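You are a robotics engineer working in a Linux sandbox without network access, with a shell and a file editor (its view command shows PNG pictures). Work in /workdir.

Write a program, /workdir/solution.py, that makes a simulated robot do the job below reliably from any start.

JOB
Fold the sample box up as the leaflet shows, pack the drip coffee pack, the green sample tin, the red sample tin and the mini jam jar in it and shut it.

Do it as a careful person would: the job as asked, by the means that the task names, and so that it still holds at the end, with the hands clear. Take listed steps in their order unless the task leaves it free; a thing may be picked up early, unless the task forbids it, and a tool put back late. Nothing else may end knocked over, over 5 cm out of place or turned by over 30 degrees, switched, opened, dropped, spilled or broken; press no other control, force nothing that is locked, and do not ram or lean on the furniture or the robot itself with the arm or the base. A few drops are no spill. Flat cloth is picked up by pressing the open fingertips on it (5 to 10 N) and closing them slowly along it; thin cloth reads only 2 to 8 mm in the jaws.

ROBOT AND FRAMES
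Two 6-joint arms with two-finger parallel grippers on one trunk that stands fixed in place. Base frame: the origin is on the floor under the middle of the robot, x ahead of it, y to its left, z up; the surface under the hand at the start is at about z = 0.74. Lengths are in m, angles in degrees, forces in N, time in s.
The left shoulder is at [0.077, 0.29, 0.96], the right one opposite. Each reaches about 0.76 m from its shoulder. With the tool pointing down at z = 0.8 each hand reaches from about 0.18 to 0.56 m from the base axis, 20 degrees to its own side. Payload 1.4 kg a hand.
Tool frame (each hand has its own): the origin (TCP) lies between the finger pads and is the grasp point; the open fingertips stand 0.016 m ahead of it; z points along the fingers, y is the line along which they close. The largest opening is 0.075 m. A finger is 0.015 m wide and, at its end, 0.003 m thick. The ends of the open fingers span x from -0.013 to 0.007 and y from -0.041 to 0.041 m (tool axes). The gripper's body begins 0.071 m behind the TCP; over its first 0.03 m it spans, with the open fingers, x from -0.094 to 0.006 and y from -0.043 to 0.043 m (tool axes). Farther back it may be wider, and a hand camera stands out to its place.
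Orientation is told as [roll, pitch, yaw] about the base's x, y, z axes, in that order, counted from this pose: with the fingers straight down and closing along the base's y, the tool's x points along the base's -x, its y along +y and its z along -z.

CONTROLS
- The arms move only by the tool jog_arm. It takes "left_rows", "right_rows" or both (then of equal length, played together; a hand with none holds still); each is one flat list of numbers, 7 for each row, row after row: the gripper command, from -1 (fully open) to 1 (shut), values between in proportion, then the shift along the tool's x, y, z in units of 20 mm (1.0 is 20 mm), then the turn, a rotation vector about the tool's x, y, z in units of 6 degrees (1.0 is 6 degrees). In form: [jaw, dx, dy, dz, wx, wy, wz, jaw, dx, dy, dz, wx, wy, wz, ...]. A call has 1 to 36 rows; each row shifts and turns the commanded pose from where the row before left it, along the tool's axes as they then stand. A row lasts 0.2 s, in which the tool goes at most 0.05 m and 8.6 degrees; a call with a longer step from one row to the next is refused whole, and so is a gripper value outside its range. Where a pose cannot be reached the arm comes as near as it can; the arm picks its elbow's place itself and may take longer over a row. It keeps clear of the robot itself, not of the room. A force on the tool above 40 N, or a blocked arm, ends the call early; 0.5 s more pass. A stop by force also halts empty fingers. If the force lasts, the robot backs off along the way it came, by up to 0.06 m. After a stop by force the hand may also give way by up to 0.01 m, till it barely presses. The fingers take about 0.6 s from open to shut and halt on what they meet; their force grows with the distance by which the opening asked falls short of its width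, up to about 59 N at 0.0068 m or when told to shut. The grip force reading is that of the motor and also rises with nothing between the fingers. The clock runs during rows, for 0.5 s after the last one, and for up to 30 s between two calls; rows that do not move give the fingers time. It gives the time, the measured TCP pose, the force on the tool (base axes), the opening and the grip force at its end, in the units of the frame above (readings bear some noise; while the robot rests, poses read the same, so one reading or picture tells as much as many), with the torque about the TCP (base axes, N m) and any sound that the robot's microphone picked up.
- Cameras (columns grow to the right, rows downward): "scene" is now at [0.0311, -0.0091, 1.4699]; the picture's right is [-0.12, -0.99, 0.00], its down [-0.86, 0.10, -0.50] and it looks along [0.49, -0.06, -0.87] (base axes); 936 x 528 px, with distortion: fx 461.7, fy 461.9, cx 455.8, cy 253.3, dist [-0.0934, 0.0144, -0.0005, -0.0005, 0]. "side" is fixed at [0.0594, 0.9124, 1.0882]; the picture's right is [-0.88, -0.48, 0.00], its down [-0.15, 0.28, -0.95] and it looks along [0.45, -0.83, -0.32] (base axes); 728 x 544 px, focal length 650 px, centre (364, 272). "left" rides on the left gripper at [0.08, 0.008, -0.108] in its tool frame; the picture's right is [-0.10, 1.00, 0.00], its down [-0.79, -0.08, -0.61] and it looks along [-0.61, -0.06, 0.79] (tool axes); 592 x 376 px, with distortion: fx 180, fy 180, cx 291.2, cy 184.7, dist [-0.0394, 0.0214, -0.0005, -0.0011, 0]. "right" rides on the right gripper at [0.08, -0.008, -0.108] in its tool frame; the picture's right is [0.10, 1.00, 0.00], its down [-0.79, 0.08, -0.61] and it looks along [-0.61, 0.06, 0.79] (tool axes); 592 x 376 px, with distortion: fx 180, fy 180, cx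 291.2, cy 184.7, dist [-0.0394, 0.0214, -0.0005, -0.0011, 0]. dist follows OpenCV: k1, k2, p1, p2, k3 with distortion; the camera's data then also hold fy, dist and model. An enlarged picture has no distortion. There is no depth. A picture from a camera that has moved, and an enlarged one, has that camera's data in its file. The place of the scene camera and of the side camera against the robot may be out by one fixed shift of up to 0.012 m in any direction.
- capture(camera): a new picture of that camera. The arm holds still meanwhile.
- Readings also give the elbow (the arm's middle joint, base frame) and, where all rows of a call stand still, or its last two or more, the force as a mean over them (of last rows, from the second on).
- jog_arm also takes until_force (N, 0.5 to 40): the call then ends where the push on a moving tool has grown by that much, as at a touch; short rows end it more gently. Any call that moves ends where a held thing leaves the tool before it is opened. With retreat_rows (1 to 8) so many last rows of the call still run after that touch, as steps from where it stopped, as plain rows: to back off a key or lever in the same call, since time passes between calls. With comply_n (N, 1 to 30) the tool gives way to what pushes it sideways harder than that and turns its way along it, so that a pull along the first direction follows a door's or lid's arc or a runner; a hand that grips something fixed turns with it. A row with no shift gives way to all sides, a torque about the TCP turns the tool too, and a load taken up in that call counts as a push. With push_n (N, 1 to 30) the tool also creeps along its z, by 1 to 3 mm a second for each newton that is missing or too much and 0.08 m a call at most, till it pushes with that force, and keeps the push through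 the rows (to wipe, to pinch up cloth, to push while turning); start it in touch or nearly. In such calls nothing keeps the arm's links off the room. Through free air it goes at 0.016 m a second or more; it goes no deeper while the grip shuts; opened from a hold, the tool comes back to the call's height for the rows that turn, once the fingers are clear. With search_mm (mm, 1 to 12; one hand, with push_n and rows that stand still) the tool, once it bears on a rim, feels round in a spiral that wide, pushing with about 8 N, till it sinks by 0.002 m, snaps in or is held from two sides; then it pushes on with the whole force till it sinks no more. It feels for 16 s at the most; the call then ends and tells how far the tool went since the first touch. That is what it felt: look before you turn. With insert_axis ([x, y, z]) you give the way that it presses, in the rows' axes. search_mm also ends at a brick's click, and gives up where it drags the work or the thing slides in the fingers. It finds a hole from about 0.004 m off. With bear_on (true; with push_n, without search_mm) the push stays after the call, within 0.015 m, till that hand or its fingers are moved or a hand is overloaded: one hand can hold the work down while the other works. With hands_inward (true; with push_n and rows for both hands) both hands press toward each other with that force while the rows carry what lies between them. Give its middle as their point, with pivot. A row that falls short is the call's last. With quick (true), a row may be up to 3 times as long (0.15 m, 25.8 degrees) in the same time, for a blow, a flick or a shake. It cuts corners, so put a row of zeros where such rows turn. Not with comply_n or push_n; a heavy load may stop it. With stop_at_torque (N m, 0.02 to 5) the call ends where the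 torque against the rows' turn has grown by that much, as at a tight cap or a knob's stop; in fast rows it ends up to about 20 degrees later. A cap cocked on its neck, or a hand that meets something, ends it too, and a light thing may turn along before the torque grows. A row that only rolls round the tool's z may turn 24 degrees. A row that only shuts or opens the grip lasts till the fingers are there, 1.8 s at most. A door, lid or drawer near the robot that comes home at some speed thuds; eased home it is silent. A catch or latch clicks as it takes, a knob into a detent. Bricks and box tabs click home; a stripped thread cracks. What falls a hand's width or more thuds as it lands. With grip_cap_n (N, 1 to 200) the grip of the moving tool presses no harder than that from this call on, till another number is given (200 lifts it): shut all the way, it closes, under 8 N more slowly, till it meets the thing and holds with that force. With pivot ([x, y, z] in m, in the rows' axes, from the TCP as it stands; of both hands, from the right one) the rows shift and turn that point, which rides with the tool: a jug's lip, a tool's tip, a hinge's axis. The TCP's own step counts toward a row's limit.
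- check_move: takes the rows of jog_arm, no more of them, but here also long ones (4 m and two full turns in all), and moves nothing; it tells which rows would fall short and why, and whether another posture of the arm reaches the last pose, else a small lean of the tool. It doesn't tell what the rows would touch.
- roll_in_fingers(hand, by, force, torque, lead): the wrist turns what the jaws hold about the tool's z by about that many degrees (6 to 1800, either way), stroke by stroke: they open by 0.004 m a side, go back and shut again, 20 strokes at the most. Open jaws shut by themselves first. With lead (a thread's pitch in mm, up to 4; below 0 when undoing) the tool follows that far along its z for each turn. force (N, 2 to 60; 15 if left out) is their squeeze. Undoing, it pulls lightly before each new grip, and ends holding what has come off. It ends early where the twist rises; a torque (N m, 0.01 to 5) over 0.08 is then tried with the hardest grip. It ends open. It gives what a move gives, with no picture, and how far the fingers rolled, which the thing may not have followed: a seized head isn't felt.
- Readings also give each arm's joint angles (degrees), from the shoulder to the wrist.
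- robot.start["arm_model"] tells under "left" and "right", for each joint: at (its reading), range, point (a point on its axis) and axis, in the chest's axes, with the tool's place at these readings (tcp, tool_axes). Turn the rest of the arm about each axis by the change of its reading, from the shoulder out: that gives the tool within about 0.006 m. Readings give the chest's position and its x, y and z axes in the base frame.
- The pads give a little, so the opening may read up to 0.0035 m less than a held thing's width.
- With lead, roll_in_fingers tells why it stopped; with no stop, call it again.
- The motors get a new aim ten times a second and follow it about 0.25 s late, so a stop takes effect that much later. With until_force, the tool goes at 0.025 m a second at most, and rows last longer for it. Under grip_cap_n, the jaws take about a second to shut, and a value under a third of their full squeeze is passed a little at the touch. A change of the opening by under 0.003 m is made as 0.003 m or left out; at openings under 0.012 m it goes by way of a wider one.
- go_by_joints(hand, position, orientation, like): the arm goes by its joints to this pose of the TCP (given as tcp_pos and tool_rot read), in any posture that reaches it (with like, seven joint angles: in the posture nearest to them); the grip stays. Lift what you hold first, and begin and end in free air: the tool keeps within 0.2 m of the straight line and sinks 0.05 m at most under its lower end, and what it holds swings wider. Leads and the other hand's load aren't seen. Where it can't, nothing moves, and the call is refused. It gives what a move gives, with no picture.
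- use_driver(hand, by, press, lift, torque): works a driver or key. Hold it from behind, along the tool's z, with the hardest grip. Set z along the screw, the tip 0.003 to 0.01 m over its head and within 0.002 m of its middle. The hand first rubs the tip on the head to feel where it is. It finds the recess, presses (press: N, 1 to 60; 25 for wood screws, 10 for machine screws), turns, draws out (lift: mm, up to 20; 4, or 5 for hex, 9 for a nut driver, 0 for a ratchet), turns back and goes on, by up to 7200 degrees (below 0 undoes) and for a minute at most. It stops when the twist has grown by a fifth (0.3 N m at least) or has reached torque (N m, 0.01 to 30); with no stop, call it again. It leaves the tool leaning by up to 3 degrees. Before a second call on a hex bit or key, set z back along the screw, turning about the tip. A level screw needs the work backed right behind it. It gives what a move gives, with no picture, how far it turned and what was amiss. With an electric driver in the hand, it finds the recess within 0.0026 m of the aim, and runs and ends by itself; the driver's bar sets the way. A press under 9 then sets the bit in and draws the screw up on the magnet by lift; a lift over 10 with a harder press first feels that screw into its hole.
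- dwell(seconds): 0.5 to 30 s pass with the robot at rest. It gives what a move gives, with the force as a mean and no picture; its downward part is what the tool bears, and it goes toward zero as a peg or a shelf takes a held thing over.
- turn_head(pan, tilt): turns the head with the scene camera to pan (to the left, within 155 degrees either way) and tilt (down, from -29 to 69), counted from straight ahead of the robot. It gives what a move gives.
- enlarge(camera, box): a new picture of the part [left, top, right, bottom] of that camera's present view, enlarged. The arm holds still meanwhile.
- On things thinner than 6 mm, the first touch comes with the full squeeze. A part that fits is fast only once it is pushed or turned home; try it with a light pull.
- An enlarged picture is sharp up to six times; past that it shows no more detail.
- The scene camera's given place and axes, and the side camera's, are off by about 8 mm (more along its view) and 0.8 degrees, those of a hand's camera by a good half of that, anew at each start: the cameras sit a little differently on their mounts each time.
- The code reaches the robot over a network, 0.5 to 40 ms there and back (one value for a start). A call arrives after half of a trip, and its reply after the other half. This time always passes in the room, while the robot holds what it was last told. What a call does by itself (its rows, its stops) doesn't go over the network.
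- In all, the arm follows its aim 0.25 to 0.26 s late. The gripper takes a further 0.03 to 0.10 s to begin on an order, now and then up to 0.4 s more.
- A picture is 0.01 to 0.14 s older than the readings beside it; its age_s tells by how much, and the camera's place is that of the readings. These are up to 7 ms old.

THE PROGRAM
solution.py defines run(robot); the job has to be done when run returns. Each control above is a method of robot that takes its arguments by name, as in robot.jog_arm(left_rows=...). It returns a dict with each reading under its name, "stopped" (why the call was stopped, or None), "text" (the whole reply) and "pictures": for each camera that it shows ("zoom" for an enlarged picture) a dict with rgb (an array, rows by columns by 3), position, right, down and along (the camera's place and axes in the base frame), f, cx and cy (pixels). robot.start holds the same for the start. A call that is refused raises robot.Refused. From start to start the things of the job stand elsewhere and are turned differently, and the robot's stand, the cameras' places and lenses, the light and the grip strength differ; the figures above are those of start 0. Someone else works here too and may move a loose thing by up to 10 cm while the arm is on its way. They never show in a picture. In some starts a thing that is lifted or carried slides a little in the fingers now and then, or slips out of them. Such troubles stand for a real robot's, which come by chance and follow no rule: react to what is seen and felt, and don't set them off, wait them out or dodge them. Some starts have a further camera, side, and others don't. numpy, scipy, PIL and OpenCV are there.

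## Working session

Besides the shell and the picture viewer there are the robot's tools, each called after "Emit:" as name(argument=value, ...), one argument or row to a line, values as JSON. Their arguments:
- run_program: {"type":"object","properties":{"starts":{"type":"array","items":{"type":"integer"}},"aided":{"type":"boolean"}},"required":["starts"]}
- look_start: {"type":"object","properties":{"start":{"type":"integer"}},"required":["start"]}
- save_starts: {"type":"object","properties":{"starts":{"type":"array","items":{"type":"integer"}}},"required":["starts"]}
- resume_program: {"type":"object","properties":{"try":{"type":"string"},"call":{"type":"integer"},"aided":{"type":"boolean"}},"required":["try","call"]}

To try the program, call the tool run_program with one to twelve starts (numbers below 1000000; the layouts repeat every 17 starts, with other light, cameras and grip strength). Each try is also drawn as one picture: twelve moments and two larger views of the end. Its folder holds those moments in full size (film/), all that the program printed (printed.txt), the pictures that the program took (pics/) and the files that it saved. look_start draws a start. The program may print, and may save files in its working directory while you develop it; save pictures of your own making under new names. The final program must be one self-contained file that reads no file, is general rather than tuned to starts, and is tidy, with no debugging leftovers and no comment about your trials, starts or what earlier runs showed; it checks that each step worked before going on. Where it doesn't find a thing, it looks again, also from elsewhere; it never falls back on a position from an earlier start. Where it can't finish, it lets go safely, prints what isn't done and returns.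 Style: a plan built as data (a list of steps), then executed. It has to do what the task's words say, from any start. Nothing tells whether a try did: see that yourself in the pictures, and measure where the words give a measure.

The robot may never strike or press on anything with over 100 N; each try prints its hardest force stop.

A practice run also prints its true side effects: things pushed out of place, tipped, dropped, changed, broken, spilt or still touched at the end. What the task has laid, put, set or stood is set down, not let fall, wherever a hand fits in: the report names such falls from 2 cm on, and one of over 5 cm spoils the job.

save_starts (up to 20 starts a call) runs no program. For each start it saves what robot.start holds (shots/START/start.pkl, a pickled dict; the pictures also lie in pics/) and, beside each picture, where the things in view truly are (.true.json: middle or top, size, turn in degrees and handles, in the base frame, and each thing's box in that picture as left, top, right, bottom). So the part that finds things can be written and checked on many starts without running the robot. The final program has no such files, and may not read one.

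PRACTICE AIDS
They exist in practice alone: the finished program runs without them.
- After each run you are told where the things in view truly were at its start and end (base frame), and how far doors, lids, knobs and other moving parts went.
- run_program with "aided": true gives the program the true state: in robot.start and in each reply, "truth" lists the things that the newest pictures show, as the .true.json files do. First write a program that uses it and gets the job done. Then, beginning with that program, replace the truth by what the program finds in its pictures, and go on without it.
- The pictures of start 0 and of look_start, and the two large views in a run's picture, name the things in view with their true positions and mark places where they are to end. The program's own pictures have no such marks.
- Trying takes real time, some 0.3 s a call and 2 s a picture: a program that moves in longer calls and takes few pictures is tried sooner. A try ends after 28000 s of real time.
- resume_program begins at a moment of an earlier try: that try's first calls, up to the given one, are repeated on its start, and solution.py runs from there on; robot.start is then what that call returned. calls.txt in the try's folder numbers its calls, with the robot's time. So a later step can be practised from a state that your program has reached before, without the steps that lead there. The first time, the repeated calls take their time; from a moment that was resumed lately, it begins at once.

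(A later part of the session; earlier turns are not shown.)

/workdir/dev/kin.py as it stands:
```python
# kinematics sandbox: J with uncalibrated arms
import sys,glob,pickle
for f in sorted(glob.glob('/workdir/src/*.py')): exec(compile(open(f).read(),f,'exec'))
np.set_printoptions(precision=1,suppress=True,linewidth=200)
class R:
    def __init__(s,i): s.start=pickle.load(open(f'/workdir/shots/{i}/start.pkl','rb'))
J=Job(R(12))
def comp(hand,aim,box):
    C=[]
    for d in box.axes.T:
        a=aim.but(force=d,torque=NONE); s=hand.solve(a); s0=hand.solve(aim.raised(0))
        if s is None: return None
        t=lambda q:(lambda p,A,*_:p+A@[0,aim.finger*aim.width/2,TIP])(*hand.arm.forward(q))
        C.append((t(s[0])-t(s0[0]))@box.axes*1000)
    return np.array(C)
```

```bash
cd /workdir; cat src/e_move.py
```

```text
# ---------------------------------------------------------------------- moving the box

def blend(first, second, share):
    return Box(first.centre + share * (second.centre - first.centre), first.yaw + share * (second.yaw - first.yaw), first.angle)


def swept(stops):
    """Corners of the box all along a way through these stops."""
    return np.vstack([np.vstack(blend(a, b, share).outlines())
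                      for a, b in zip(stops, stops[1:]) for share in np.linspace(0, 1, 9)])


def work_pose(job, ideal, far_side, near_side, turning=4):
    """The pose nearest to the ideal (x, y, yaw) in which the points `far_side` are clear of the
    leaflet, the left hand has room at `near_side` and opposite it, and the right one at the front."""
    left, right = (hand.arm.from_shoulder for hand in job.hands)

    def misfit(change):
        pose = ideal + change * scale
        box = Box(pose, pose[2])
        room = job.room.read(job.room.from_leaflet, [box.at(*point) for point in far_side])
        far = np.linalg.norm(left(box.at(0.018 - near_side[0], near_side[1])))
        front = np.linalg.norm(right(box.at(0.107, -0.126))) * (turning > 1)
        lack = np.r_[0.012 - room, 0.247 - left(box.at(*near_side))[0], far - 0.48, front - 0.558]
        return np.r_[change, np.maximum(lack, 0) / 0.002]

    scale = np.array([0.01, 0.02, turning])
    pose = ideal + scale * least_squares(misfit, np.full(3, 0.1), diff_step=0.01).x
    return Box(pose, pose[2], job.box.angle)


def way_to(job, goal):
    """Stops on the way to a goal that keep the box off the leaflet."""
    def room(stops):
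        return min(job.room.read(job.room.from_leaflet, swept(stops)).min(), 0.008)

    ways = [[job.box, blend(job.box, goal, 0.5), goal] for _ in range(4)]
    for k, way in enumerate(ways):
        way[1].centre[0] -= 0.02 * k
    return max(ways, key=room)


def choose_hold(job, places, leans, goal):
    """The first hold on the box with which the left hand can bring it to the goal, as a function of the box."""
    def holding(place, axes, box, width=OPEN, **more):
        return Aim(box.at(*place), box.axes @ axes, width, **more)

    options = [partial(holding, place, tool(0, lean, yaw)) for place in places for lean in leans for yaw in (-90, 90)]
    for elbow, lift in ((BENT, 0.04), (0, 0.04), (0, 0)):
        for hold in options:
            start, end = hold(job.box), hold(goal)
            if job.left.can(start, end, elbow=elbow) and job.left.can(start.raised(0.04), end.raised(lift)):
                return hold
    return options[0]


def shift_box(job, goal, press=17):
    """Slide the flat blank to a goal under the left hand's fingertips; this cannot turn it."""
    hand = job.left
    for attempt in range(7):
        on_base = choose_hold(job, ((0, 0.01, HALF), (-0.04, 0.04, HALF), (-0.04, 0.12, HALF)), [0], goal)
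        job.watch(hand, lambda box: on_base(box).raised(0.08))
        goal.yaw = job.box.yaw
        if job.box.near(goal, 0.015 + 0.004 * attempt, 1):
            return
        if not hand.solve(on_base(job.box)):
            continue
        way = goal.centre - job.box.centre
        drag = press * (np.interp(np.linalg.norm(way), (0.015, 0.06), (0.4, 0.55)) * unit(way) - Z)
        hand.insist(on_base(job.box).raised(0.008), on_base(job.box, force=-press * Z, rows=3))
        hand.move(*[hand.bearable(on_base(box, force=drag)) for box in way_to(job, goal)], step=0.015, rest=2)
        hand.insist(hand.here(width=OPEN, force=-press * Z))
        reached = hand.here(width=OPEN)
        hand.insist(reached, reached.raised(0.03), rest=0)
        job.box = Box(goal.centre + reached.tip - on_base(goal).tip, goal.yaw, job.box.angle)
    raise Trouble("the blank does not slide into place")


def steer_box(job, goal):
    """Bring the box to a goal, holding it by a side wall."""
    hand = job.left
    walls = [(0.0885 * s, 0, 0.028) for side, s in (("right", 1), ("left", -1)) if job.box.angle[side + " wall"] >= 60]
    for attempt in range(7):
        astride = choose_hold(job, walls, (0, 20, -20), goal)
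        job.watch(hand, lambda box: astride(box, 0.04).raised(0.05))
        if job.box.near(goal, 0.006 + 0.0015 * attempt, 2 + 0.4 * attempt):
            return
        if not hand.solve(astride(job.box)):
            continue
        goal.angle = job.box.angle
        hand.insist(astride(job.box, 0.04))
        hand.insist(astride(job.box, 0.003, squeeze=OPEN, rows=3), rest=5, grip=18)
        hand.insist(*[astride(box, 0.003, squeeze=OPEN).raised(0.002) for box in way_to(job, goal)[1:]], step=0.015, swing=4)
        hand.settle(0.003)
        hand.insist(astride(goal, 0.04, rows=4), astride(goal, 0.04).raised(0.04), rest=0)
        job.box = goal.copy()
    raise Trouble("the box does not move into place")


def move_box(job, pose):
    """Bring the box to the station `pose(job)`."""
    job.station = pose(job)
    (shift_box if job.box.angle["right wall"] < 60 else steer_box)(job, job.station)


def bring_back(job):
    """If the box has strayed from its station, put it back there; tells whether it had."""
    leeway = (0.045, 180) if job.box.angle["right wall"] < 60 else (0.014, 5)
    if job.box.near(job.station, *leeway) or job.box.angle["back wall"] + job.box.angle["lid"] > 15:
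        return False
    job.park(job.right)
    move_box(job, lambda _: job.station)
    job.park(job.left)
    return True


def folding_pose(job, yaw=0, turning=4):
    """Where the walls are folded."""
    corners = [(0.15, 0), (0.14, 0.134), (0.14, -0.134), (0.085, -0.185), (0.124, 0.255), (0.066, 0.32)]
    return work_pose(job, (0.41, 0.15, yaw), corners, (-0.0865, 0), turning)


def first_pose(job):
    """Where the blank can be slid without turning."""
    return folding_pose(job, job.box.yaw, 0.01)


# ------------------------------------------------------------------ moving the samples

LEANS = (0, -10, -20, -30, -38, -45, -51)     # of the hand as it takes a sample


def find_samples(job, wanted=None):
    """Find samples with the scene camera, turning the head if need be."""
    missing = list(wanted or job.samples)
    for attempt in range(3):
        if attempt:
            job.link.call("turn_head", pan=job.pan - (20 if attempt == 1 else 0), tilt=62)
        view = job.stand_back()
        missing = [sample for sample in missing if not spot_sample(view, sample, job.room)]
        if not missing and attempt != 1:
            return
    raise Trouble(f"the {missing[0].name} is not to be seen")


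def grasp(place, yaw, lean, width):
    """The aim that has the finger pads about a sample."""
    axes = tool(0, lean, yaw)
    return Aim(place + 0.011 * Z + 0.008 * axes[:, 2] * [1, 1, 0], axes, width)


def choose_grasp(job, sample, put, leans):
    """Yaw and lean for taking a sample such that `put(yaw, lean)` can follow, or None."""
    others = [other for other in job.samples if other is not sample]
    yaws = range(-60, 121, 15) if sample.round else [(sample.yaw + 90) % 180 - 90 + k for k in (-180, 0, 180)]
    choices = []
    for yaw in yaws:
        for lean in leans:
            aim = grasp(sample.place, yaw, lean, OPEN)
            fingers = aim.tip + np.array([(x, y, 0) for x in (0.007, -0.015, -0.035) for y in (-0.045, 0.045)]) @ aim.axes.T
            camera = aim.tcp + aim.axes @ BULK[0]
            gaps = [min(other.gap(fingers).min(), max(other.gap(camera) - 0.025, camera[2] - TABLE - 0.06)) for other in others]
            turning = np.degrees(np.linalg.norm(between(aim.axes, put(yaw, lean).axes)))
            choices.append((abs(lean) / 10 + abs(yaw - 30) / 90 + turning / 90 + max(0, 0.012 - min(gaps)) / 0.003, yaw, lean))
    for _, yaw, lean in sorted(choices):
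        aims = [grasp(sample.place, yaw, lean, OPEN), put(yaw, lean)]
        aims += [aim.but(tip=aim.tip + 0.008 * (X + Y)) for aim in aims]
        if abs(yaw) < 150 and job.right.can(*aims, *[aim.raised(0.08) for aim in aims]):
            return yaw, lean
    return None


def sight_sample(job, sample, near):
    """Measure a sample's place with the right hand's camera; tells whether it was near the expected."""
    view, expected, reach = job.look(job.right), sample.place, 0.012 if near else 0.024
    if fit_sample(view, sample, reach, near=near) < 0.75:
        if not spot_sample(view, sample, job.room):
            find_samples(job, [sample])
        return False
    return np.linalg.norm((sample.place - expected)[:2]) < reach


def holds(hand, sample):
    return abs(hand.width - sample.size[1] + 0.002) < 0.007


def take(job, sample, put, leans):
    """Grip a sample; returns the yaw and lean of the grip."""
    hand = job.right
    for _ in range(6):
        choice = choose_grasp(job, sample, put, leans)
        if choice is None:
            return None
        yaw, lean = choice
        turned = yaw - sample.yaw
        hand.travel(grasp(sample.place, yaw, lean, OPEN).raised(0.07))
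        if not sight_sample(job, sample, near=False):
            continue
        hand.insist(grasp(sample.place, sample.yaw + turned, lean, OPEN).raised(0.032))
        if not sight_sample(job, sample, near=True):
            continue
        aim = grasp(sample.place, sample.yaw + turned, lean, sample.size[1] + 0.012 if job.box.contains(sample.place) else OPEN)
        hand.insist(aim.raised(0.028))
        hand.settle(0.003)
        hand.insist(aim, step=0.015)
        if hand.tip()[2] < aim.tip[2] + 0.012:
            hand.settle(0.003)
            hand.move(aim.but(width=sample.size[1], squeeze=OPEN, rows=3), rest=6, grip=sample.grip)
            if holds(hand, sample):
                return sample.yaw + turned, lean
        hand.insist(aim.but(rows=3), aim.raised(0.07))
    raise Trouble(f"the {sample.name} cannot be gripped")


def release(hand, widths):
    """Stop pressing, open the jaws and go up; while the thing stays wedged in them, do so again with the next width."""
    hand.trim = np.zeros(6)
    down = hand.here(squeeze=hand.aim.squeeze, rows=2)
    for width in widths:
        free = down.but(width=min(width, OPEN), squeeze=0, rows=4)
        hand.insist(down)
        hand.insist(free, free.raised(0.02).but(rows=3), hand.drawn_in(free.raised(0.07)), step=0.02)
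        if hand.grip < 1:
            break
        down = free
    return free


def carry(job, sample, put, leans):
    """Take a sample and set it down at the aim `put(yaw, lean)`, or back if that gets out of reach."""
    hand = job.right
    choice = take(job, sample, put, leans)
    if choice is None:
        return
    taken, target = grasp(sample.place, *choice, OPEN), put(*choice)
    offset = (hand.tip() - taken.tip) @ hand.axes[:, 0]
    start, hand.trim = hand.aim, np.zeros(6)
    way = np.linspace(taken.tip, target.tip, 20)
    over = any(other.gap(way).min() < sample.radius + 0.02 for other in job.samples if other is not sample)
    height = 0.072 if over or job.box.contains(taken.tip) or job.box.contains(target.tip) else 0.045

    def goal():
        return target.but(tip=target.tip + offset * target.axes[:, 0] * [1, 1, 0], width=start.width, squeeze=OPEN)

    hand.insist(hand.drawn_in(start.raised(height)), hand.drawn_in(goal().raised(height)), step=0.025)
    if holds(hand, sample) and job.box.contains(target.tip):
        job.box = fit_box([job.overview(), job.look(hand)], job.box, ()) or job.box
        target = put(*choice)
        if not (hand.solve(goal()) and hand.solve(goal().raised(height))):
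            target = taken
        hand.insist(goal().raised(height))
    if holds(hand, sample):
        hand.settle()
        hand.move(goal().raised(0.008), step=0.015)
    if not holds(hand, sample):
        print(f"The {sample.name} has slipped out of the fingers; looking for it.")
        hand.insist(hand.drawn_in(hand.here(tip=hand.aim.tip + 0.02 * Z, width=OPEN)))
        find_samples(job, [sample])
        return
    hand.settle()
    hand.insist(goal().but(force=-3 * Z, rows=3))
    free = release(hand, start.width + np.array([0.008, 0.015, 0.03]))
    sample.place = target.tip - 0.011 * Z - 0.008 * free.axes[:, 2] * [1, 1, 0]
    sample.yaw += angles_of(target.axes)[2] - choice[0]


def within_reach(job, place):
    return np.linalg.norm(job.right.arm.from_shoulder(place)) < 0.51


def set_aside(job, sample, clear):
    """Carry a sample to a roomy spot of the table for which `clear` holds."""
    def cost(place):
        gap = min(other.gap(place) for other in job.samples if other is not sample) - sample.radius
        edge = job.room.read(job.room.from_rim, [place])[0] - sample.radius
        return max(0, 0.035 - gap) / 0.003 + max(0, 0.03 - edge) / 0.002 + np.linalg.norm(place - sample.place) / 0.2

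    spots = table_grid((0.295 + sample.radius, 0.56), (-0.44, -0.15), 0.01).reshape(-1, 3)
    for spot in sorted((spot for spot in spots if clear(spot + 0.012 * (X + Y))), key=cost)[:60:6]:
        def put(yaw, lean):
            return grasp(spot, yaw if sample.round else 0, lean, OPEN)

        if choose_grasp(job, sample, put, LEANS):
            carry(job, sample, put, LEANS)
            return
    raise Trouble(f"the {sample.name} cannot be set aside")


def clear_work_place(job):
    """Set aside the samples that stand where the blank and the hands have to go, or too far off."""
    pose = folding_pose(job)
    way = swept(way_to(job, first_pose(job)) + [pose])

    def clear(sample, place):
        x, y, _ = pose.of(place)
        return ((y < -0.36 - sample.radius or x > 0.17 + sample.radius) and within_reach(job, place)
                and np.linalg.norm((way - place)[:, :2], axis=1).min() > sample.radius + 0.035)

    for _ in range(10):
        waiting = [sample for sample in job.samples if not clear(sample, sample.place)]
        if not waiting:
            job.park(job.right)
            return
        sample = min(waiting, key=lambda s: s.place[0] + s.place[1])
        set_aside(job, sample, partial(clear, sample))
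    raise Trouble("the work place does not get clear")
```

```bash
cd /workdir; cat src/h_lid.py src/z_plan.py
```

```text
# ---------------------------------------------------------------------------- packing

def packing_pose(job):
    """Where the lid's edges are folded and the box is packed."""
    corners = [(0.137, 0.145), (0.137, 0.265), (0.07, 0.325), (0.09, 0.0)]
    return work_pose(job, (0.385, 0.06, -15), corners, (-0.0815, 0.205))


def is_packed(job, sample):
    """Whether the right hand's camera shows the sample standing in its place in the box."""
    x, y, yaw, leans = sample.slot
    if not job.box.contains(sample.place):
        return False
    job.watch(job.right, lambda box: grasp(box.at(x, y, HALF), box.yaw + yaw, leans[0], 0.06).raised(0.075))
    sample.place = job.box.at(x, y, HALF)
    if fit_sample(job.look(job.right), sample, 0.02) > 0.7:
        corners = job.box.of(sample.solid(sample.yaw) + sample.place)
        return bool((np.abs(corners[:, :2] - (0, 0.003)) < (0.079, 0.066)).all())
    find_samples(job, [sample])
    return False


def pack(job, name):
    """Put a sample in its place in the box."""
    sample = next(sample for sample in job.samples if sample.name == name)
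    x, y, yaw, leans = sample.slot

    def put(_, lean):
        return grasp(job.box.at(x, y, HALF), job.box.yaw + yaw, lean, OPEN)

    job.park(job.left)
    for _ in range(6):
        if is_packed(job, sample):
            return
        bring_back(job)
        if choose_grasp(job, sample, put, leans):
            carry(job, sample, put, leans)
        else:
            set_aside(job, sample, partial(within_reach, job))
    raise Trouble(f"the {name} does not get into the box")


# ---------------------------------------------------------------------------- the lid

SPRUNG = {"back wall": 46, "lid": 20, "flap": 52}      # a lid that has not caught comes to rest about so


class Lid:
    """Aims about the lid, for the angles `back` of the back wall and `lid` of the lid's own crease."""

    def __init__(self, box, along=0.0):
        self.plane, self.flap = Plane(box, "back wall", along), np.clip(box.angle["flap"], 45, 68)

    @staticmethod
    def spot(back, lid, reach, gap=0.0):
        """A place on the lid's outer face."""
        return 0.0505 * ray(back) + reach * ray(back + lid) - gap * ray(back + lid + 90)

    def pinching(self, back, lid, pull=0, reach=0.021, width=0.003, squeeze=OPEN, **more):
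        """The flap lies between the left hand's fingers."""
        plane, total = self.plane, back + lid
        flap = total + np.interp(total, (0, 30), (self.flap, 47))
        return Aim(plane.at(*self.spot(back, lid, 0.1483) + reach * ray(flap)), plane.axes(flap - 90, -min(28, 12 + 0.3 * total)),
                   width, 0, plane.way(*pull * ray(total + 60)), squeeze=squeeze, **more)

    def pushing(self, back, lid, reach, tilt, push, gap=0.003):
        """The left hand's closed fingers push the lid."""
        plane = self.plane
        return Aim(plane.at(*self.spot(back, lid, reach, gap)), plane.axes(-tilt, np.interp(tilt, (15, 30), (-15, -28))), 0, 0,
                   plane.way(*push * ray(back + lid + 90)))

    def tucking(self, y, push=0, tilt=17, z=0.063):
        """The upright back of the right hand's closed fingers meets the flap's edge."""
        return Aim(self.plane.at(y - 0.079, z), self.plane.axes(tilt, -12), 0, 0, self.plane.way(push, 0))


def look_at_lid(job):
    """Measure the lid from behind; returns the angles of its two creases."""
    job.watch(job.left, lambda box: Lid(box).pushing(20, 0, 0.22, 40, 0), {"back wall": (0, 95), "lid": (0, 95)})
    return job.box.angle["back wall"], job.box.angle["lid"]


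def hold_box(job):
    """Hold the box down by a tin in it, leaning out of the lid's way."""
    tin = next(sample for sample in job.samples if sample.name == "green tin")
    hold_down(job, job.right, (*tin.slot[:2], HALF + tin.size[2]), job.box.axes.T @ turn(X, 45) @ tool(), 0, 11)


def lay_lid_flat(job):
    """If the lid stands up, push it back and press it to the table."""
    if job.box.angle["back wall"] < 10:
        return
    job.park(job.right, wide=True)
    back, lid = look_at_lid(job)
    if back + lid > 140:
        raise Trouble("the lid is stuck half shut")
    hand, aims = job.left, Lid(job.box)
    reach = aims.spot(back, lid, 0.135, -0.075)
    before = Aim(aims.plane.at(*reach), aims.plane.axes(0, -15), 0)
    hand.travel(before.raised(0.07), 0.26)
    pushes = [aims.pushing(*row, 0.12, 0, -push, -0.004) for *row, push in
              ((0.6 * back, lid, 1), (0.2 * back, lid, 1.5), (0, 0.7 * lid, 2), (0, 0.3 * lid, 3), (0, 0, 6))]
    hand.insist(before, *pushes, step=0.02)
    job.link.wait(5)
    hand.let_go(0.12)
    if sum(look_at_lid(job)) > 50:
        raise Trouble("the lid does not lie down")


def crease_back_wall(job):
    """Pull the lid up by its flap, till it stays high enough for a finger to get under it."""
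    hand = job.left
    for attempt in range(5):
        back, lid = look_at_lid(job)
        if back + lid > 22 - 2 * attempt:
            return back, lid
        aims = Lid(job.box)
        hand.insist(aims.pinching(back, lid, 0, 0.065, 0.03, 0))
        hand.settle(0.003)
        hand.insist(aims.pinching(back, lid, 0, 0.021, 0.03, 0), step=0.015)
        hand.settle(0.003)
        hand.insist(aims.pinching(back, lid, rows=3), rest=5, grip=12)
        hand.trim = np.zeros(6)
        hand.insist(*[aims.pinching(angle, 5, 2) for angle in np.linspace(back + 8, 65, 6)], step=0.025)
        job.link.wait(4)
        free = partial(aims.pinching, 30, 3, 0, width=0.06, squeeze=0)
        hand.insist(aims.pinching(50, 4, 1), aims.pinching(34, 3), free(rows=3), free(reach=0.085), rest=0)
        job.box.angle["back wall"] = 32
    raise Trouble("the back wall does not come up")


def swing_lid(job, back, lid):
    """Push the back wall up and the lid over, till the flap hangs above the front wall."""
    hand, aims = job.left, Lid(job.box)
    under = aims.pushing(back, lid, 0.115, 48, 0, 0.05)
    under.tip[2] = max(under.tip[2], TABLE + 0.02)
    hand.insist(under.but(tip=under.tip + aims.plane.way(0.06, 0)), under)
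    hand.trim = np.zeros(6)
    raising = [(15, 25, 0.11, 52, 1.5), (30, 25, 0.095, 54, 2), (46, 25, 0.07, 54, 2.5), (62, 25, 0.045, 52, 3.2),
               (78, 22, 0.04, 48, 3.5), (90, 18, 0.04, 45, 3.5)]
    hand.insist(*[aims.pushing(*row) for row in raising if row[0] + row[1] > back + lid + 5], step=0.025)
    job.link.wait(4)
    offset = hand.follow([aims.pushing(90, angle, reach, 42, push) for angle, reach, push in
                          ((14, 0.075, 2.5), (16, 0.125, 2), (26, 0.128, 2.2), (34, 0.125, 1.8))], tolerance=0.005, most=0.015, tries=2)
    job.link.wait(3)
    held = job.right.aim.raised(0)
    if not job.right.insist(held, held.but(tip=held.tip - 0.05 * held.axes[:, 2]), held.but(tip=held.tip - 0.12 * Y + 0.06 * Z), rest=0):
        job.park(job.right)
    hand.follow([aims.pushing(90, *row, 1.7) for row in ((45, 0.118, 38), (56, 0.108, 34), (66, 0.097, 30))],
                offset, 0.003, 0.015, tries=2)


def look_at_flap(job):
    """Measure the lid and its flap from beside the front wall."""
    job.watch(job.right, lambda box: Lid(box, -0.01).tucking(-0.135, 0, 22, 0.07), {"lid": (44, 97), "flap": (-5, 110)})
    return job.box.angle["lid"], job.box.angle["flap"]


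def lower_lid(job, angle, push, offset=NONE):
    return job.left.follow([Lid(job.box).pushing(90, angle, 0.075, 35, push)], offset, 0.003, 0.015, tries=2)


def tuck_flap(job):
    """Guide the flap in behind the front wall as the lid comes down, unless it holds the lid down already."""
    hand, offset = job.right, lower_lid(job, 64, 3)
    job.box.angle.update({"back wall": 90, "lid": 64})
    lid, _ = look_at_flap(job)
    if lid < 50 or job.box.angle["back wall"] < 78:
        raise Trouble("the lid is stuck")
    if lid > 76:
        return False
    offset = lower_lid(job, 64, 3.5, offset)
    tucking = Lid(job.box, -0.01).tucking
    hand.insist(tucking(-0.112, 0, 12))
    hand.settle(0.003)
    hand.trim = np.zeros(6)
    lead = hand.follow([tucking(*row) for row in ((-0.096, 1, 12), (-0.084, 2, 12), (-0.073, 2.5, 15), (-0.063, 2.8, 18))],
                       tolerance=0.003, most=0.012, tries=2)
    offset = lower_lid(job, 70, 5, offset)
    hand.follow([tucking(-0.063, 2.8, 19)], lead, 0.003, 0.012, tries=2)
    lower_lid(job, 80, 4, lower_lid(job, 76, 5, offset))
    hand.insist(tucking(-0.085), tucking(-0.13, z=0.07), rest=0)
    job.box.angle["lid"] = 85
    return True


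def press_lid(job, seconds):
    """Press the lid home, then lift the finger a little; returns the angle at which the lid stays."""
    pushing = Lid(job.box).pushing
    job.left.insist(pushing(90, 90, 0.075, 30, 8).but(rows=4))
    job.link.wait(seconds)
    job.left.insist(pushing(90, 90, 0.075, 30, 0), pushing(90, 68, 0.075, 35, 0))
    job.link.wait(5)
    lid, flap = look_at_flap(job)
    return lid if flap > 58 else 0


def is_shut(job):
    """Whether the scene camera sees the outline of a shut box, and card all over it."""
    view = job.stand_back()
    job.box = fit_box([view], job.box, ()) or job.box
    hull = np.zeros_like(view.card)
    cv2.fillConvexPoly(hull, cv2.convexHull(view.project(np.vstack(job.box.outlines())).round().astype(np.int32)), 1)
    card = cv2.morphologyEx(view.card, cv2.MORPH_CLOSE, np.ones((7, 7))) & cv2.dilate(hull, np.ones((25, 25)))
    return (card & hull).sum() > 0.85 * (card | hull).sum()


def shut_lid(job):
    job.park(job.right)
    hold_box(job)
    swing_lid(job, *crease_back_wall(job))
    with suppress(Trouble):
        tuck_flap(job)
        for attempt in range(6):
            lid, flap = look_at_flap(job)
            if (lid < 76 or flap < 58) and tuck_flap(job):
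                continue
            if press_lid(job, 5 + 5 * attempt) > 88.5 - attempt:
                break
    job.left.insist(*[Lid(job.box).pushing(90, angle, 0.085, tilt, 0) for angle, tilt in ((55, 36), (30, 42), (0, 45))], rest=0)
    if not is_shut(job):
        job.box.angle.update(SPRUNG)
        raise Trouble("the lid does not stay shut")


# --------------------------------------------------------------------------- the plan

PLAN = [
    ("find the flat box", find_blank),
    ("calibrate the left arm", partial(calibrate, side="left")),
    ("calibrate the right arm", partial(calibrate, side="right")),
    ("find the samples", find_samples),
    ("clear the work place", clear_work_place),
    ("lay the blank out", partial(move_box, pose=first_pose)),
    ("fold the right wall up", partial(fold, name="right wall", goal=72, top=138)),
    ("set the box straight", partial(move_box, pose=folding_pose)),
    ("fold the left wall up", partial(fold, name="left wall", goal=72, top=138, lean=-15)),
    ("fold the back ears in", fold_back_ears),
    ("fold the front ears in", fold_front_ears),
    ("crease the wall top", partial(fold, name="wall top", goal=15, top=85, along=-0.01, lean=-11, last_roll=31)),
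    ("close the front wall", close_front_wall),
    ("lay the lid flat", lay_lid_flat),
    ("set the box for packing", partial(move_box, pose=packing_pose)),
    ("check the back ears", check_back_ears),
    ("fold the flap up", partial(fold, name="flap", goal=48, top=112, lean=-10)),
    ("fold the right wing up", partial(fold, name="right wing", goal=82, wish=87, top=150)),
    ("fold the left wing up", partial(fold, name="left wing", goal=82, wish=87, top=150, lean=-15)),
    ("pack the coffee pack", partial(pack, name="coffee pack")),
    ("pack the green tin", partial(pack, name="green tin")),
    ("pack the red tin", partial(pack, name="red tin")),
    ("pack the jam jar", partial(pack, name="jam jar")),
    ("shut the lid", shut_lid),
]
GO_BACK = {"shut the lid": "lay the lid flat"}      # after a failure; other steps are just repeated
ATTEMPTS = 3


def run(robot):
    job, names, failures, number = Job(robot), [name for name, _ in PLAN], [], 0
    while number < len(PLAN):
        name, step = PLAN[number]
        try:
            step(job)
            number += 1
        except Exception as trouble:
            print(f"Trouble with '{name}': {trouble}")
            job.clear_hands()
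            failures.append(name)
            if failures.count(name) == ATTEMPTS:
                print("Not done:", "; ".join(names[number:]))
                return
            number = names.index(GO_BACK.get(name, name))
    print("The box is folded, packed and shut.")
```

View /tmp/v.png

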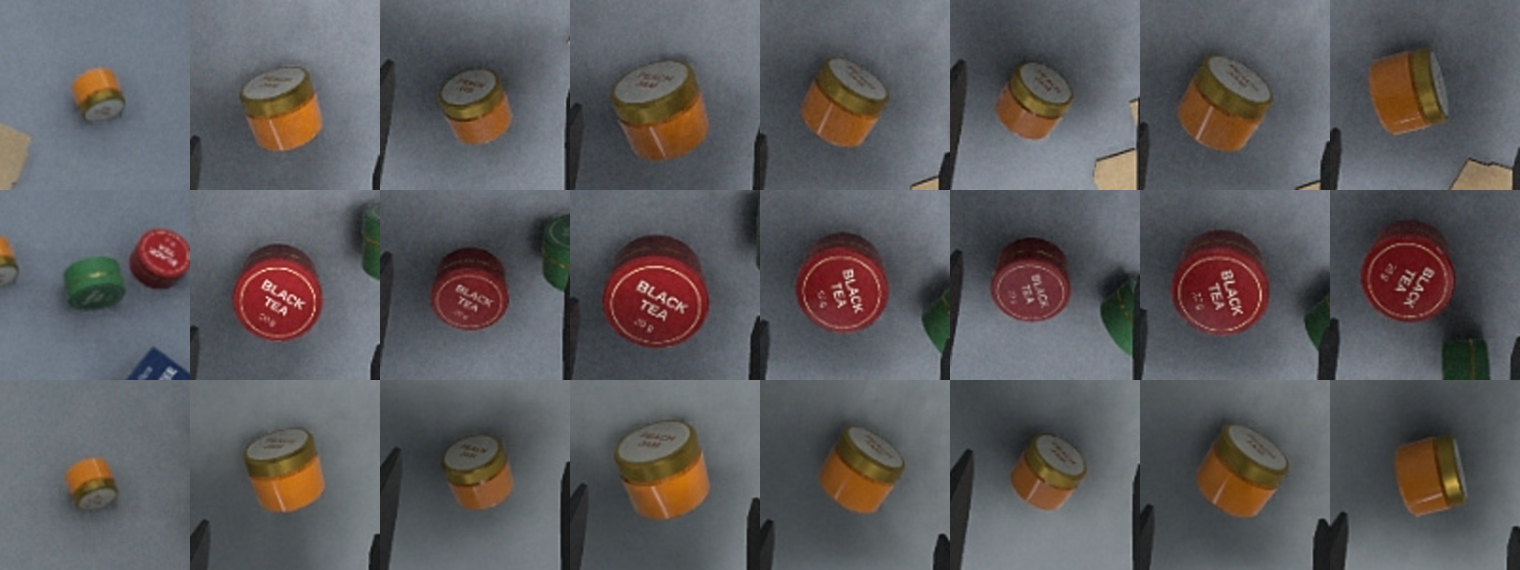

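```bash
cd /workdir; cat dev/lay.py dev/replay.py dev/tail.py; cat /tmp/body.py
```

```text
def lay_down(J, name, spot, yaw, lid_out):
    """practice only: put a round sample on its side"""
    s = next(x for x in J.samples if x.name == name); h = J.right
    a, b = (-50, 26) if lid_out else (24, -50)
    spot = np.array([*spot, TABLE])
    def put(y, lean): return grasp(spot, yaw, b, OPEN)
    ch = take(J, s, put, (a,))
    if ch is None: log('cannot lay', name); return
    st0 = h.aim; h.trim = np.zeros(6); g = put(0, 0).but(width=st0.width, squeeze=OPEN)
    h.insist(st0.raised(0.06), g.raised(0.06), step=0.025); h.settle(); h.insist(g.raised(0.004), step=0.01)
    release(h, [OPEN]); s.place = spot
    log('laid', name, true_sample(s))
def snap(J, name, offs=((0.0, 0.07), (-0.05, 0.07), (0.0, 0.032)), yaws=(0, 45, 90)):
    s = next(x for x in J.samples if x.name == name); h = J.right
    J.stand_back(); t = true_sample(s); s.place = np.r_[t['centre'][:2], TABLE]; log('snap', name, t)
    for yaw in yaws:
        for dx, dz in offs:
            aim = grasp(s.place + dx * np.r_[ray(yaw), 0], yaw, 0, OPEN).raised(dz + (0.02 if dz < 0.05 and yaw else 0))
            if h.can(aim): h.travel(aim); J.look(h)
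# offline access to recorded views
exec(open('/workdir/dev/kin.py').read())
_s=open('/workdir/dev/tail.py').read()
import copy
exec(_s[_s.index('def _plain'):_s.index('_step = [0]')])
def recs(run,step=''):
    f=open(f'/workdir/runs/{run}/views.pkl','rb'); L=[]
    while True:
        try: r=pickle.load(f)
        except EOFError: break
        if step in str(r['step']): L.append(r)
    return L
class RR:
    def __init__(s,r,start): s.r=r; s.start=start
    def capture(s,camera): return {'pictures':{camera:{**s.r['pic'],'rgb':cv2.imdecode(s.r['pic']['rgb'],1)}}}
def job_of(r):
    return _restore(r['job'],RR(r,{}))
def view_of(r):
    J=job_of(r)
    return J,(J.overview() if r['camera']=='scene' else J.look(getattr(J,r['camera'])))
def rgb(r): return cv2.imdecode(r['pic']['rgb'],1)[...,::-1].copy()
def sheet(ims,n=3,name='/tmp/v.png'):
    ims=list(ims)
    while len(ims)%n: ims.append(ims[0]*0)
    cv2.imwrite(name,np.vstack([np.hstack(ims[i:i+n]) for i in range(0,len(ims),n)]))


# ============ dev harness ============
import pickle, glob, time, traceback, os, copy
np.set_printoptions(precision=1, suppress=True, linewidth=220)
_log = open('log.txt', 'w'); _views = []; _truth = {}; _J = [None]; _t0 = time.time()
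SH = {'left side': 'left wall', 'right side': 'right wall', 'lid flap': 'flap', 'left lid wing': 'left wing', 'right lid wing': 'right wing'}
AB = {'left wall': 'L', 'right wall': 'R', 'left front ear': 'LFe', 'right front ear': 'RFe', 'left back ear': 'LBe', 'right back ear': 'RBe', 'front wall': 'F', 'wall top': 'T', 'inner wall': 'I', 'back wall': 'B', 'lid': 'Lid', 'flap': 'Fl', 'left wing': 'LW', 'right wing': 'RW'}
def log(*a): print(f"{_J[0].link.state['time_s']:.0f}" if _J[0] else '', *a, file=_log, flush=True)
def _note(r):
    for t in r.get('truth', []):
        n = t['name'].replace('sample box ', ''); n = SH.get(n, n)
        if n == 'sample tin':
            old = [k for k in _truth if k.startswith('tin')]
            n = min(old, key=lambda k: np.linalg.norm(np.subtract(_truth[k]['centre'], t['centre']))) if old else 'tin0'
            if old and len(old) < 2 and np.linalg.norm(np.subtract(_truth[n]['centre'], t['centre'])) > 0.04: n = 'tin1'
        _truth[n] = t
def true_box():
    if 'sample box' not in _truth: return None
    t = _truth['sample box']; b = Box(t['centre'], t['yaw'])
    for k in NAMES[1:]: b.angle[k] = _truth.get(k, {}).get('now', 0.)
    return b
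def st(*names):
    b = true_box()
    if b is None: return ''
    return f"[{b.centre[0]:.3f} {b.centre[1]:.3f} y{b.yaw:.0f} t{_truth['sample box']['tilt']} " + ' '.join(f'{v}={b.angle[k]:.0f}' for k, v in AB.items() if v in names or k in names or (not names and abs(b.angle[k]) > 1.5)) + ']'
TRACE = {}; _calls = [0]; _last = ['']
def _call(self, control, _f=Link.call, **kw):
    try: r = _f(self, control, **kw)
    except self.robot.Refused as e: log('   !! refused', control, str(e)[:140]); raise
    _note(r); _calls[0] += 1
    odd = [str(v) for k, v in r.items() if ('reach' in k or k == 'stopped') and v] + [l for l in r['text'].split('\n') if l.startswith('heard')]
    msg = ' '.join(odd).split(' (the readings')[0].split('; ')[0].replace('the force on the tool passed its limit at', 'force')[:100]
    if odd and not ('would meet' in msg and _last[0] == 'meet'): log('   !!', msg, [f.name for f in traceback.extract_stack() if f.name not in ('move', 'insist', '_call', 'follow', 'drive')][-1])
    for key, (names, ax) in TRACE.items():
        if key in str(_step[0]) and control == 'jog_arm':
            J = _J[0]; h = J.left if 'left_rows' in kw else J.right; fn = [f.name for f in traceback.extract_stack() if f.name not in ('move', 'insist', '_call', 'follow', 'settle', 'drive')][-1]
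            if fn in ('travel', 'rise', 'hold_down', 'let_go'): continue
            tip = lambda f: (J.box.of(h.tip(f))[ax] * 1000).round().astype(int)
            log('    ', h.name[0], fn[:6], tip(1), tip(-1) if h.width > 0.002 else '', f'w{h.width * 1000:.0f} g{r[h.name + "_grasp_force"]:.0f}', ((true_box().centre - J.box.centre)[:2] * 1000).round().astype(int) if _truth else '', st(*names.split()).split(' t')[-1][:-1])
    _last[0] = 'meet' if 'would meet' in msg else ''
    return r
Link.call = _call
def _picture(self, camera):
    r = self.robot.capture(camera=camera); _note(r); p = r['pictures'][camera]; _calls[0] += 1; J = _J[0]
    rec = dict(camera=camera, pic={**p, 'rgb': cv2.imencode('.jpg', np.asarray(p['rgb'], np.uint8), [1, 97, cv2.IMWRITE_JPEG_SAMPLING_FACTOR, cv2.IMWRITE_JPEG_SAMPLING_FACTOR_444])[1]}, truth=dict(_truth), fresh=[t['name'] for t in r.get('truth', [])], job=_snap(J, 'room'), step=_step[0])
    with open('views.pkl', 'ab') as f: pickle.dump(rec, f)
    return p
Link.picture = _picture
def _plain(o):
    if isinstance(o, (list, tuple)): return type(o)(_plain(v) for v in o)
    if isinstance(o, dict): return {k: _plain(v) for k, v in o.items()}
    if type(o).__name__ in ('Hand', 'Arm', 'Box', 'Aim', 'Sample', 'Room'): return {'__class__': type(o).__name__, **{k: _plain(v) for k, v in vars(o).items() if k not in ('link', 'tint')}}
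    return copy.deepcopy(o)
def _live(o, link):
    if isinstance(o, (list, tuple)): return type(o)(_live(v, link) for v in o)
    if isinstance(o, dict) and '__class__' in o:
        x = object.__new__(globals()[o['__class__']]); vars(x).update({k: _live(v, link) for k, v in o.items() if k != '__class__'})
        if o['__class__'] == 'Hand': x.link = link; vars(x).setdefault('steady_at', 0)
        if o['__class__'] == 'Sample': y = [s for s in samples() if s.name == x.name][0]; vars(y).update({k: v for k, v in vars(x).items() if k not in ('slot', 'grip', 'size', 'neck')}); return y
        return x
    if isinstance(o, dict): return {k: _live(v, link) for k, v in o.items()}
    return o
def _snap(J, *skip):
    d = _plain({k: v for k, v in vars(J).items() if k not in ('link', 'hands') + skip})
    return d, {k: v for k, v in J.link.state.items() if k not in ('pictures', 'truth')}
def _restore(snap, robot):
    J = object.__new__(Job); J.link = Link(robot); J.link.state = {**snap[1], **robot.start}
    vars(J).update(_live(snap[0], J.link)); J.hands = [J.left, J.right]; return J
_step = [0]
def dev_run(robot, stop=99, extra=None, tries=1, before=None):
    first = 0
    if robot.start['time_s'] > 0:
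        best = None
        for f in sorted(glob.glob('/workdir/runs/*/steps.pkl'))[::-1][:40]:
            if os.path.getsize(f) < 10: continue
            for s in pickle.load(open(f, 'rb')):
                d = abs(s['job'][1]['time_s'] - robot.start['time_s'])
                if d < 2.5 and all(np.allclose(s['job'][1][h + '_tcp_pos'], robot.start[h + '_tcp_pos'], atol=4e-3) for h in HANDS) and (best is None or d < best[0] - 1e-6): best = d, f, s
        s = best[2]; J = _J[0] = _restore(s['job'], robot); _truth.update(s['truth']); _calls[0] = s['call']
        first = [p[0] for p in PLAN].index(s['name']) if s['name'] in [p[0] for p in PLAN] else s['step']; log('resumed', best[1], s['name'], round(best[0], 2))
    else: J = _J[0] = Job(robot)
    _note(robot.start); steps = []
    if before: before(J)
    i, fails = first, []
    while True:
        name = PLAN[i][0] if i < len(PLAN) else 'end'; _step[0] = name
        steps.append(dict(step=i, name=name, job=_snap(J), truth=dict(_truth), call=_calls[0])); pickle.dump(steps, open('steps.pkl', 'wb'))
        log(f'== {i} {name} (call {_calls[0]}, real {time.time() - _t0:.0f})', st())
        if i == len(PLAN) or i >= stop: break
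        try: PLAN[i][1](J); i += 1
        except Exception as e:
            log('FAILED', repr(e), [(f.name, f.lineno) for f in traceback.extract_tb(e.__traceback__)][1:], st()); fails.append(name)
            if fails.count(name) == tries or not isinstance(e, (Trouble, robot.Refused)): return
            J.clear_hands(); i = [p[0] for p in PLAN].index(GO_BACK.get(name, name))
    if extra: extra(J)
def _cal(self, views, _f=Hand.calibrate):
    e = _f(self, views)
    if len(views) > 6 or e.max() > 0.004: log('cal', self.name, len(views), self.arm.offsets, self.arm.shift * 1000, self.mount[:3] * 1000, np.degrees(self.mount[3:]), e * 1000)
    return e
Hand.calibrate = _cal
def _fit(view, box, unsure, _f=fit_box):
    with open('views.pkl', 'ab') as f: pickle.dump(dict(fit=len(view), box=_plain(box), unsure=unsure, truth=dict(_truth), step=_step[0]), f)
    t = time.process_time(); b = _f(view, box, unsure); T = true_box()
    if b is None: log('  fit FAILED', st()); return b
    s = f'  fit {(b.centre - box.centre)[:2] * 1000} {b.yaw - box.yaw:.0f}'
    if T: s += f' err {(b.centre - T.centre)[:2] * 1000} {b.yaw - T.yaw:.1f} ' + ' '.join(f'{AB[k]}={b.angle[k]:.0f}/{T.angle[k]:.0f}' for k in NAMES[1:] if k in unsure or abs(b.angle[k] - T.angle[k]) > 6)
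    else: s += ' ' + ' '.join(f'{AB[k]}={b.angle[k]:.0f}' for k in unsure)
    log(s, f'({time.process_time() - t:.1f}s)'); return b
fit_box = _fit
def true_sample(s):
    c = [t for k, t in _truth.items() if s.name.split()[-1] in k and 'centre' in t]
    return min(c, key=lambda t: np.linalg.norm(t['centre'][:2] - s.place[:2])) if c else None
def _fs(view, s, reach, twirl=9, near=False, _f=fit_sample):
    p = s.place; c = _f(view, s, reach, twirl, near); t = true_sample(s)
    if c < 0.9 or (t and np.linalg.norm(s.place[:2] - t['centre'][:2]) > 0.02) or (t and t['tilt']) or not t: log(f'  {s.name} {c:.2f} {s.place[:2] * 1000} moved {(s.place - p)[:2] * 1000}', f"err {(s.place[:2] - t['centre'][:2]) * 1000} z{t['centre'][2]} t{t['tilt']}" if t else '')
    return c
fit_sample = _fs
def _holds(hand, s, _f=holds):
    ok = _f(hand, s)
    if not ok: log('  not held', hand.width)
    return ok
holds = _holds
def recal(J, run):
    from types import SimpleNamespace
    d = [d for d in pickle.load(open('/workdir/dev/calviews.pkl', 'rb')) if d['run'] == run][0]
    for h in J.hands: h.calibrate([SimpleNamespace(**v) for v in d['views'] if v['hand'] == h.name and 'calib' in v['step'] and v['share'] > 0.7])
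def mark(name):
    steps = pickle.load(open('steps.pkl', 'rb')); J = _J[0]
    steps.append(dict(step=steps[-1]['step'], name=name, job=_snap(J), truth=dict(_truth), call=_calls[0])); pickle.dump(steps, open('steps.pkl', 'wb'))
    log(f'-- {name} (call {_calls[0]})')
def marked(f):
    def g(*a, **k): mark(f.__name__); return f(*a, **k)
    return g
exec(open('/workdir/dev/lay.py').read())
def run(robot):
    def extra(J):
        n = [0]
        for name, spot, yaw, out in (('red tin', (0.36, -0.14), 20, True), ('jam jar', (0.45, -0.12), 20, False), ('green tin', (0.44, -0.22), 10, False)):
            try:
                lay_down(J, name, spot, yaw, out); _step[0] = 'snap ' + name; snap(J, name); _step[0] = 'lay'
            except Trouble as e: log('trouble', e)
        J.stand_back(); mark('find the samples')
    dev_run(robot, stop=5, extra=extra, tries=1)
```

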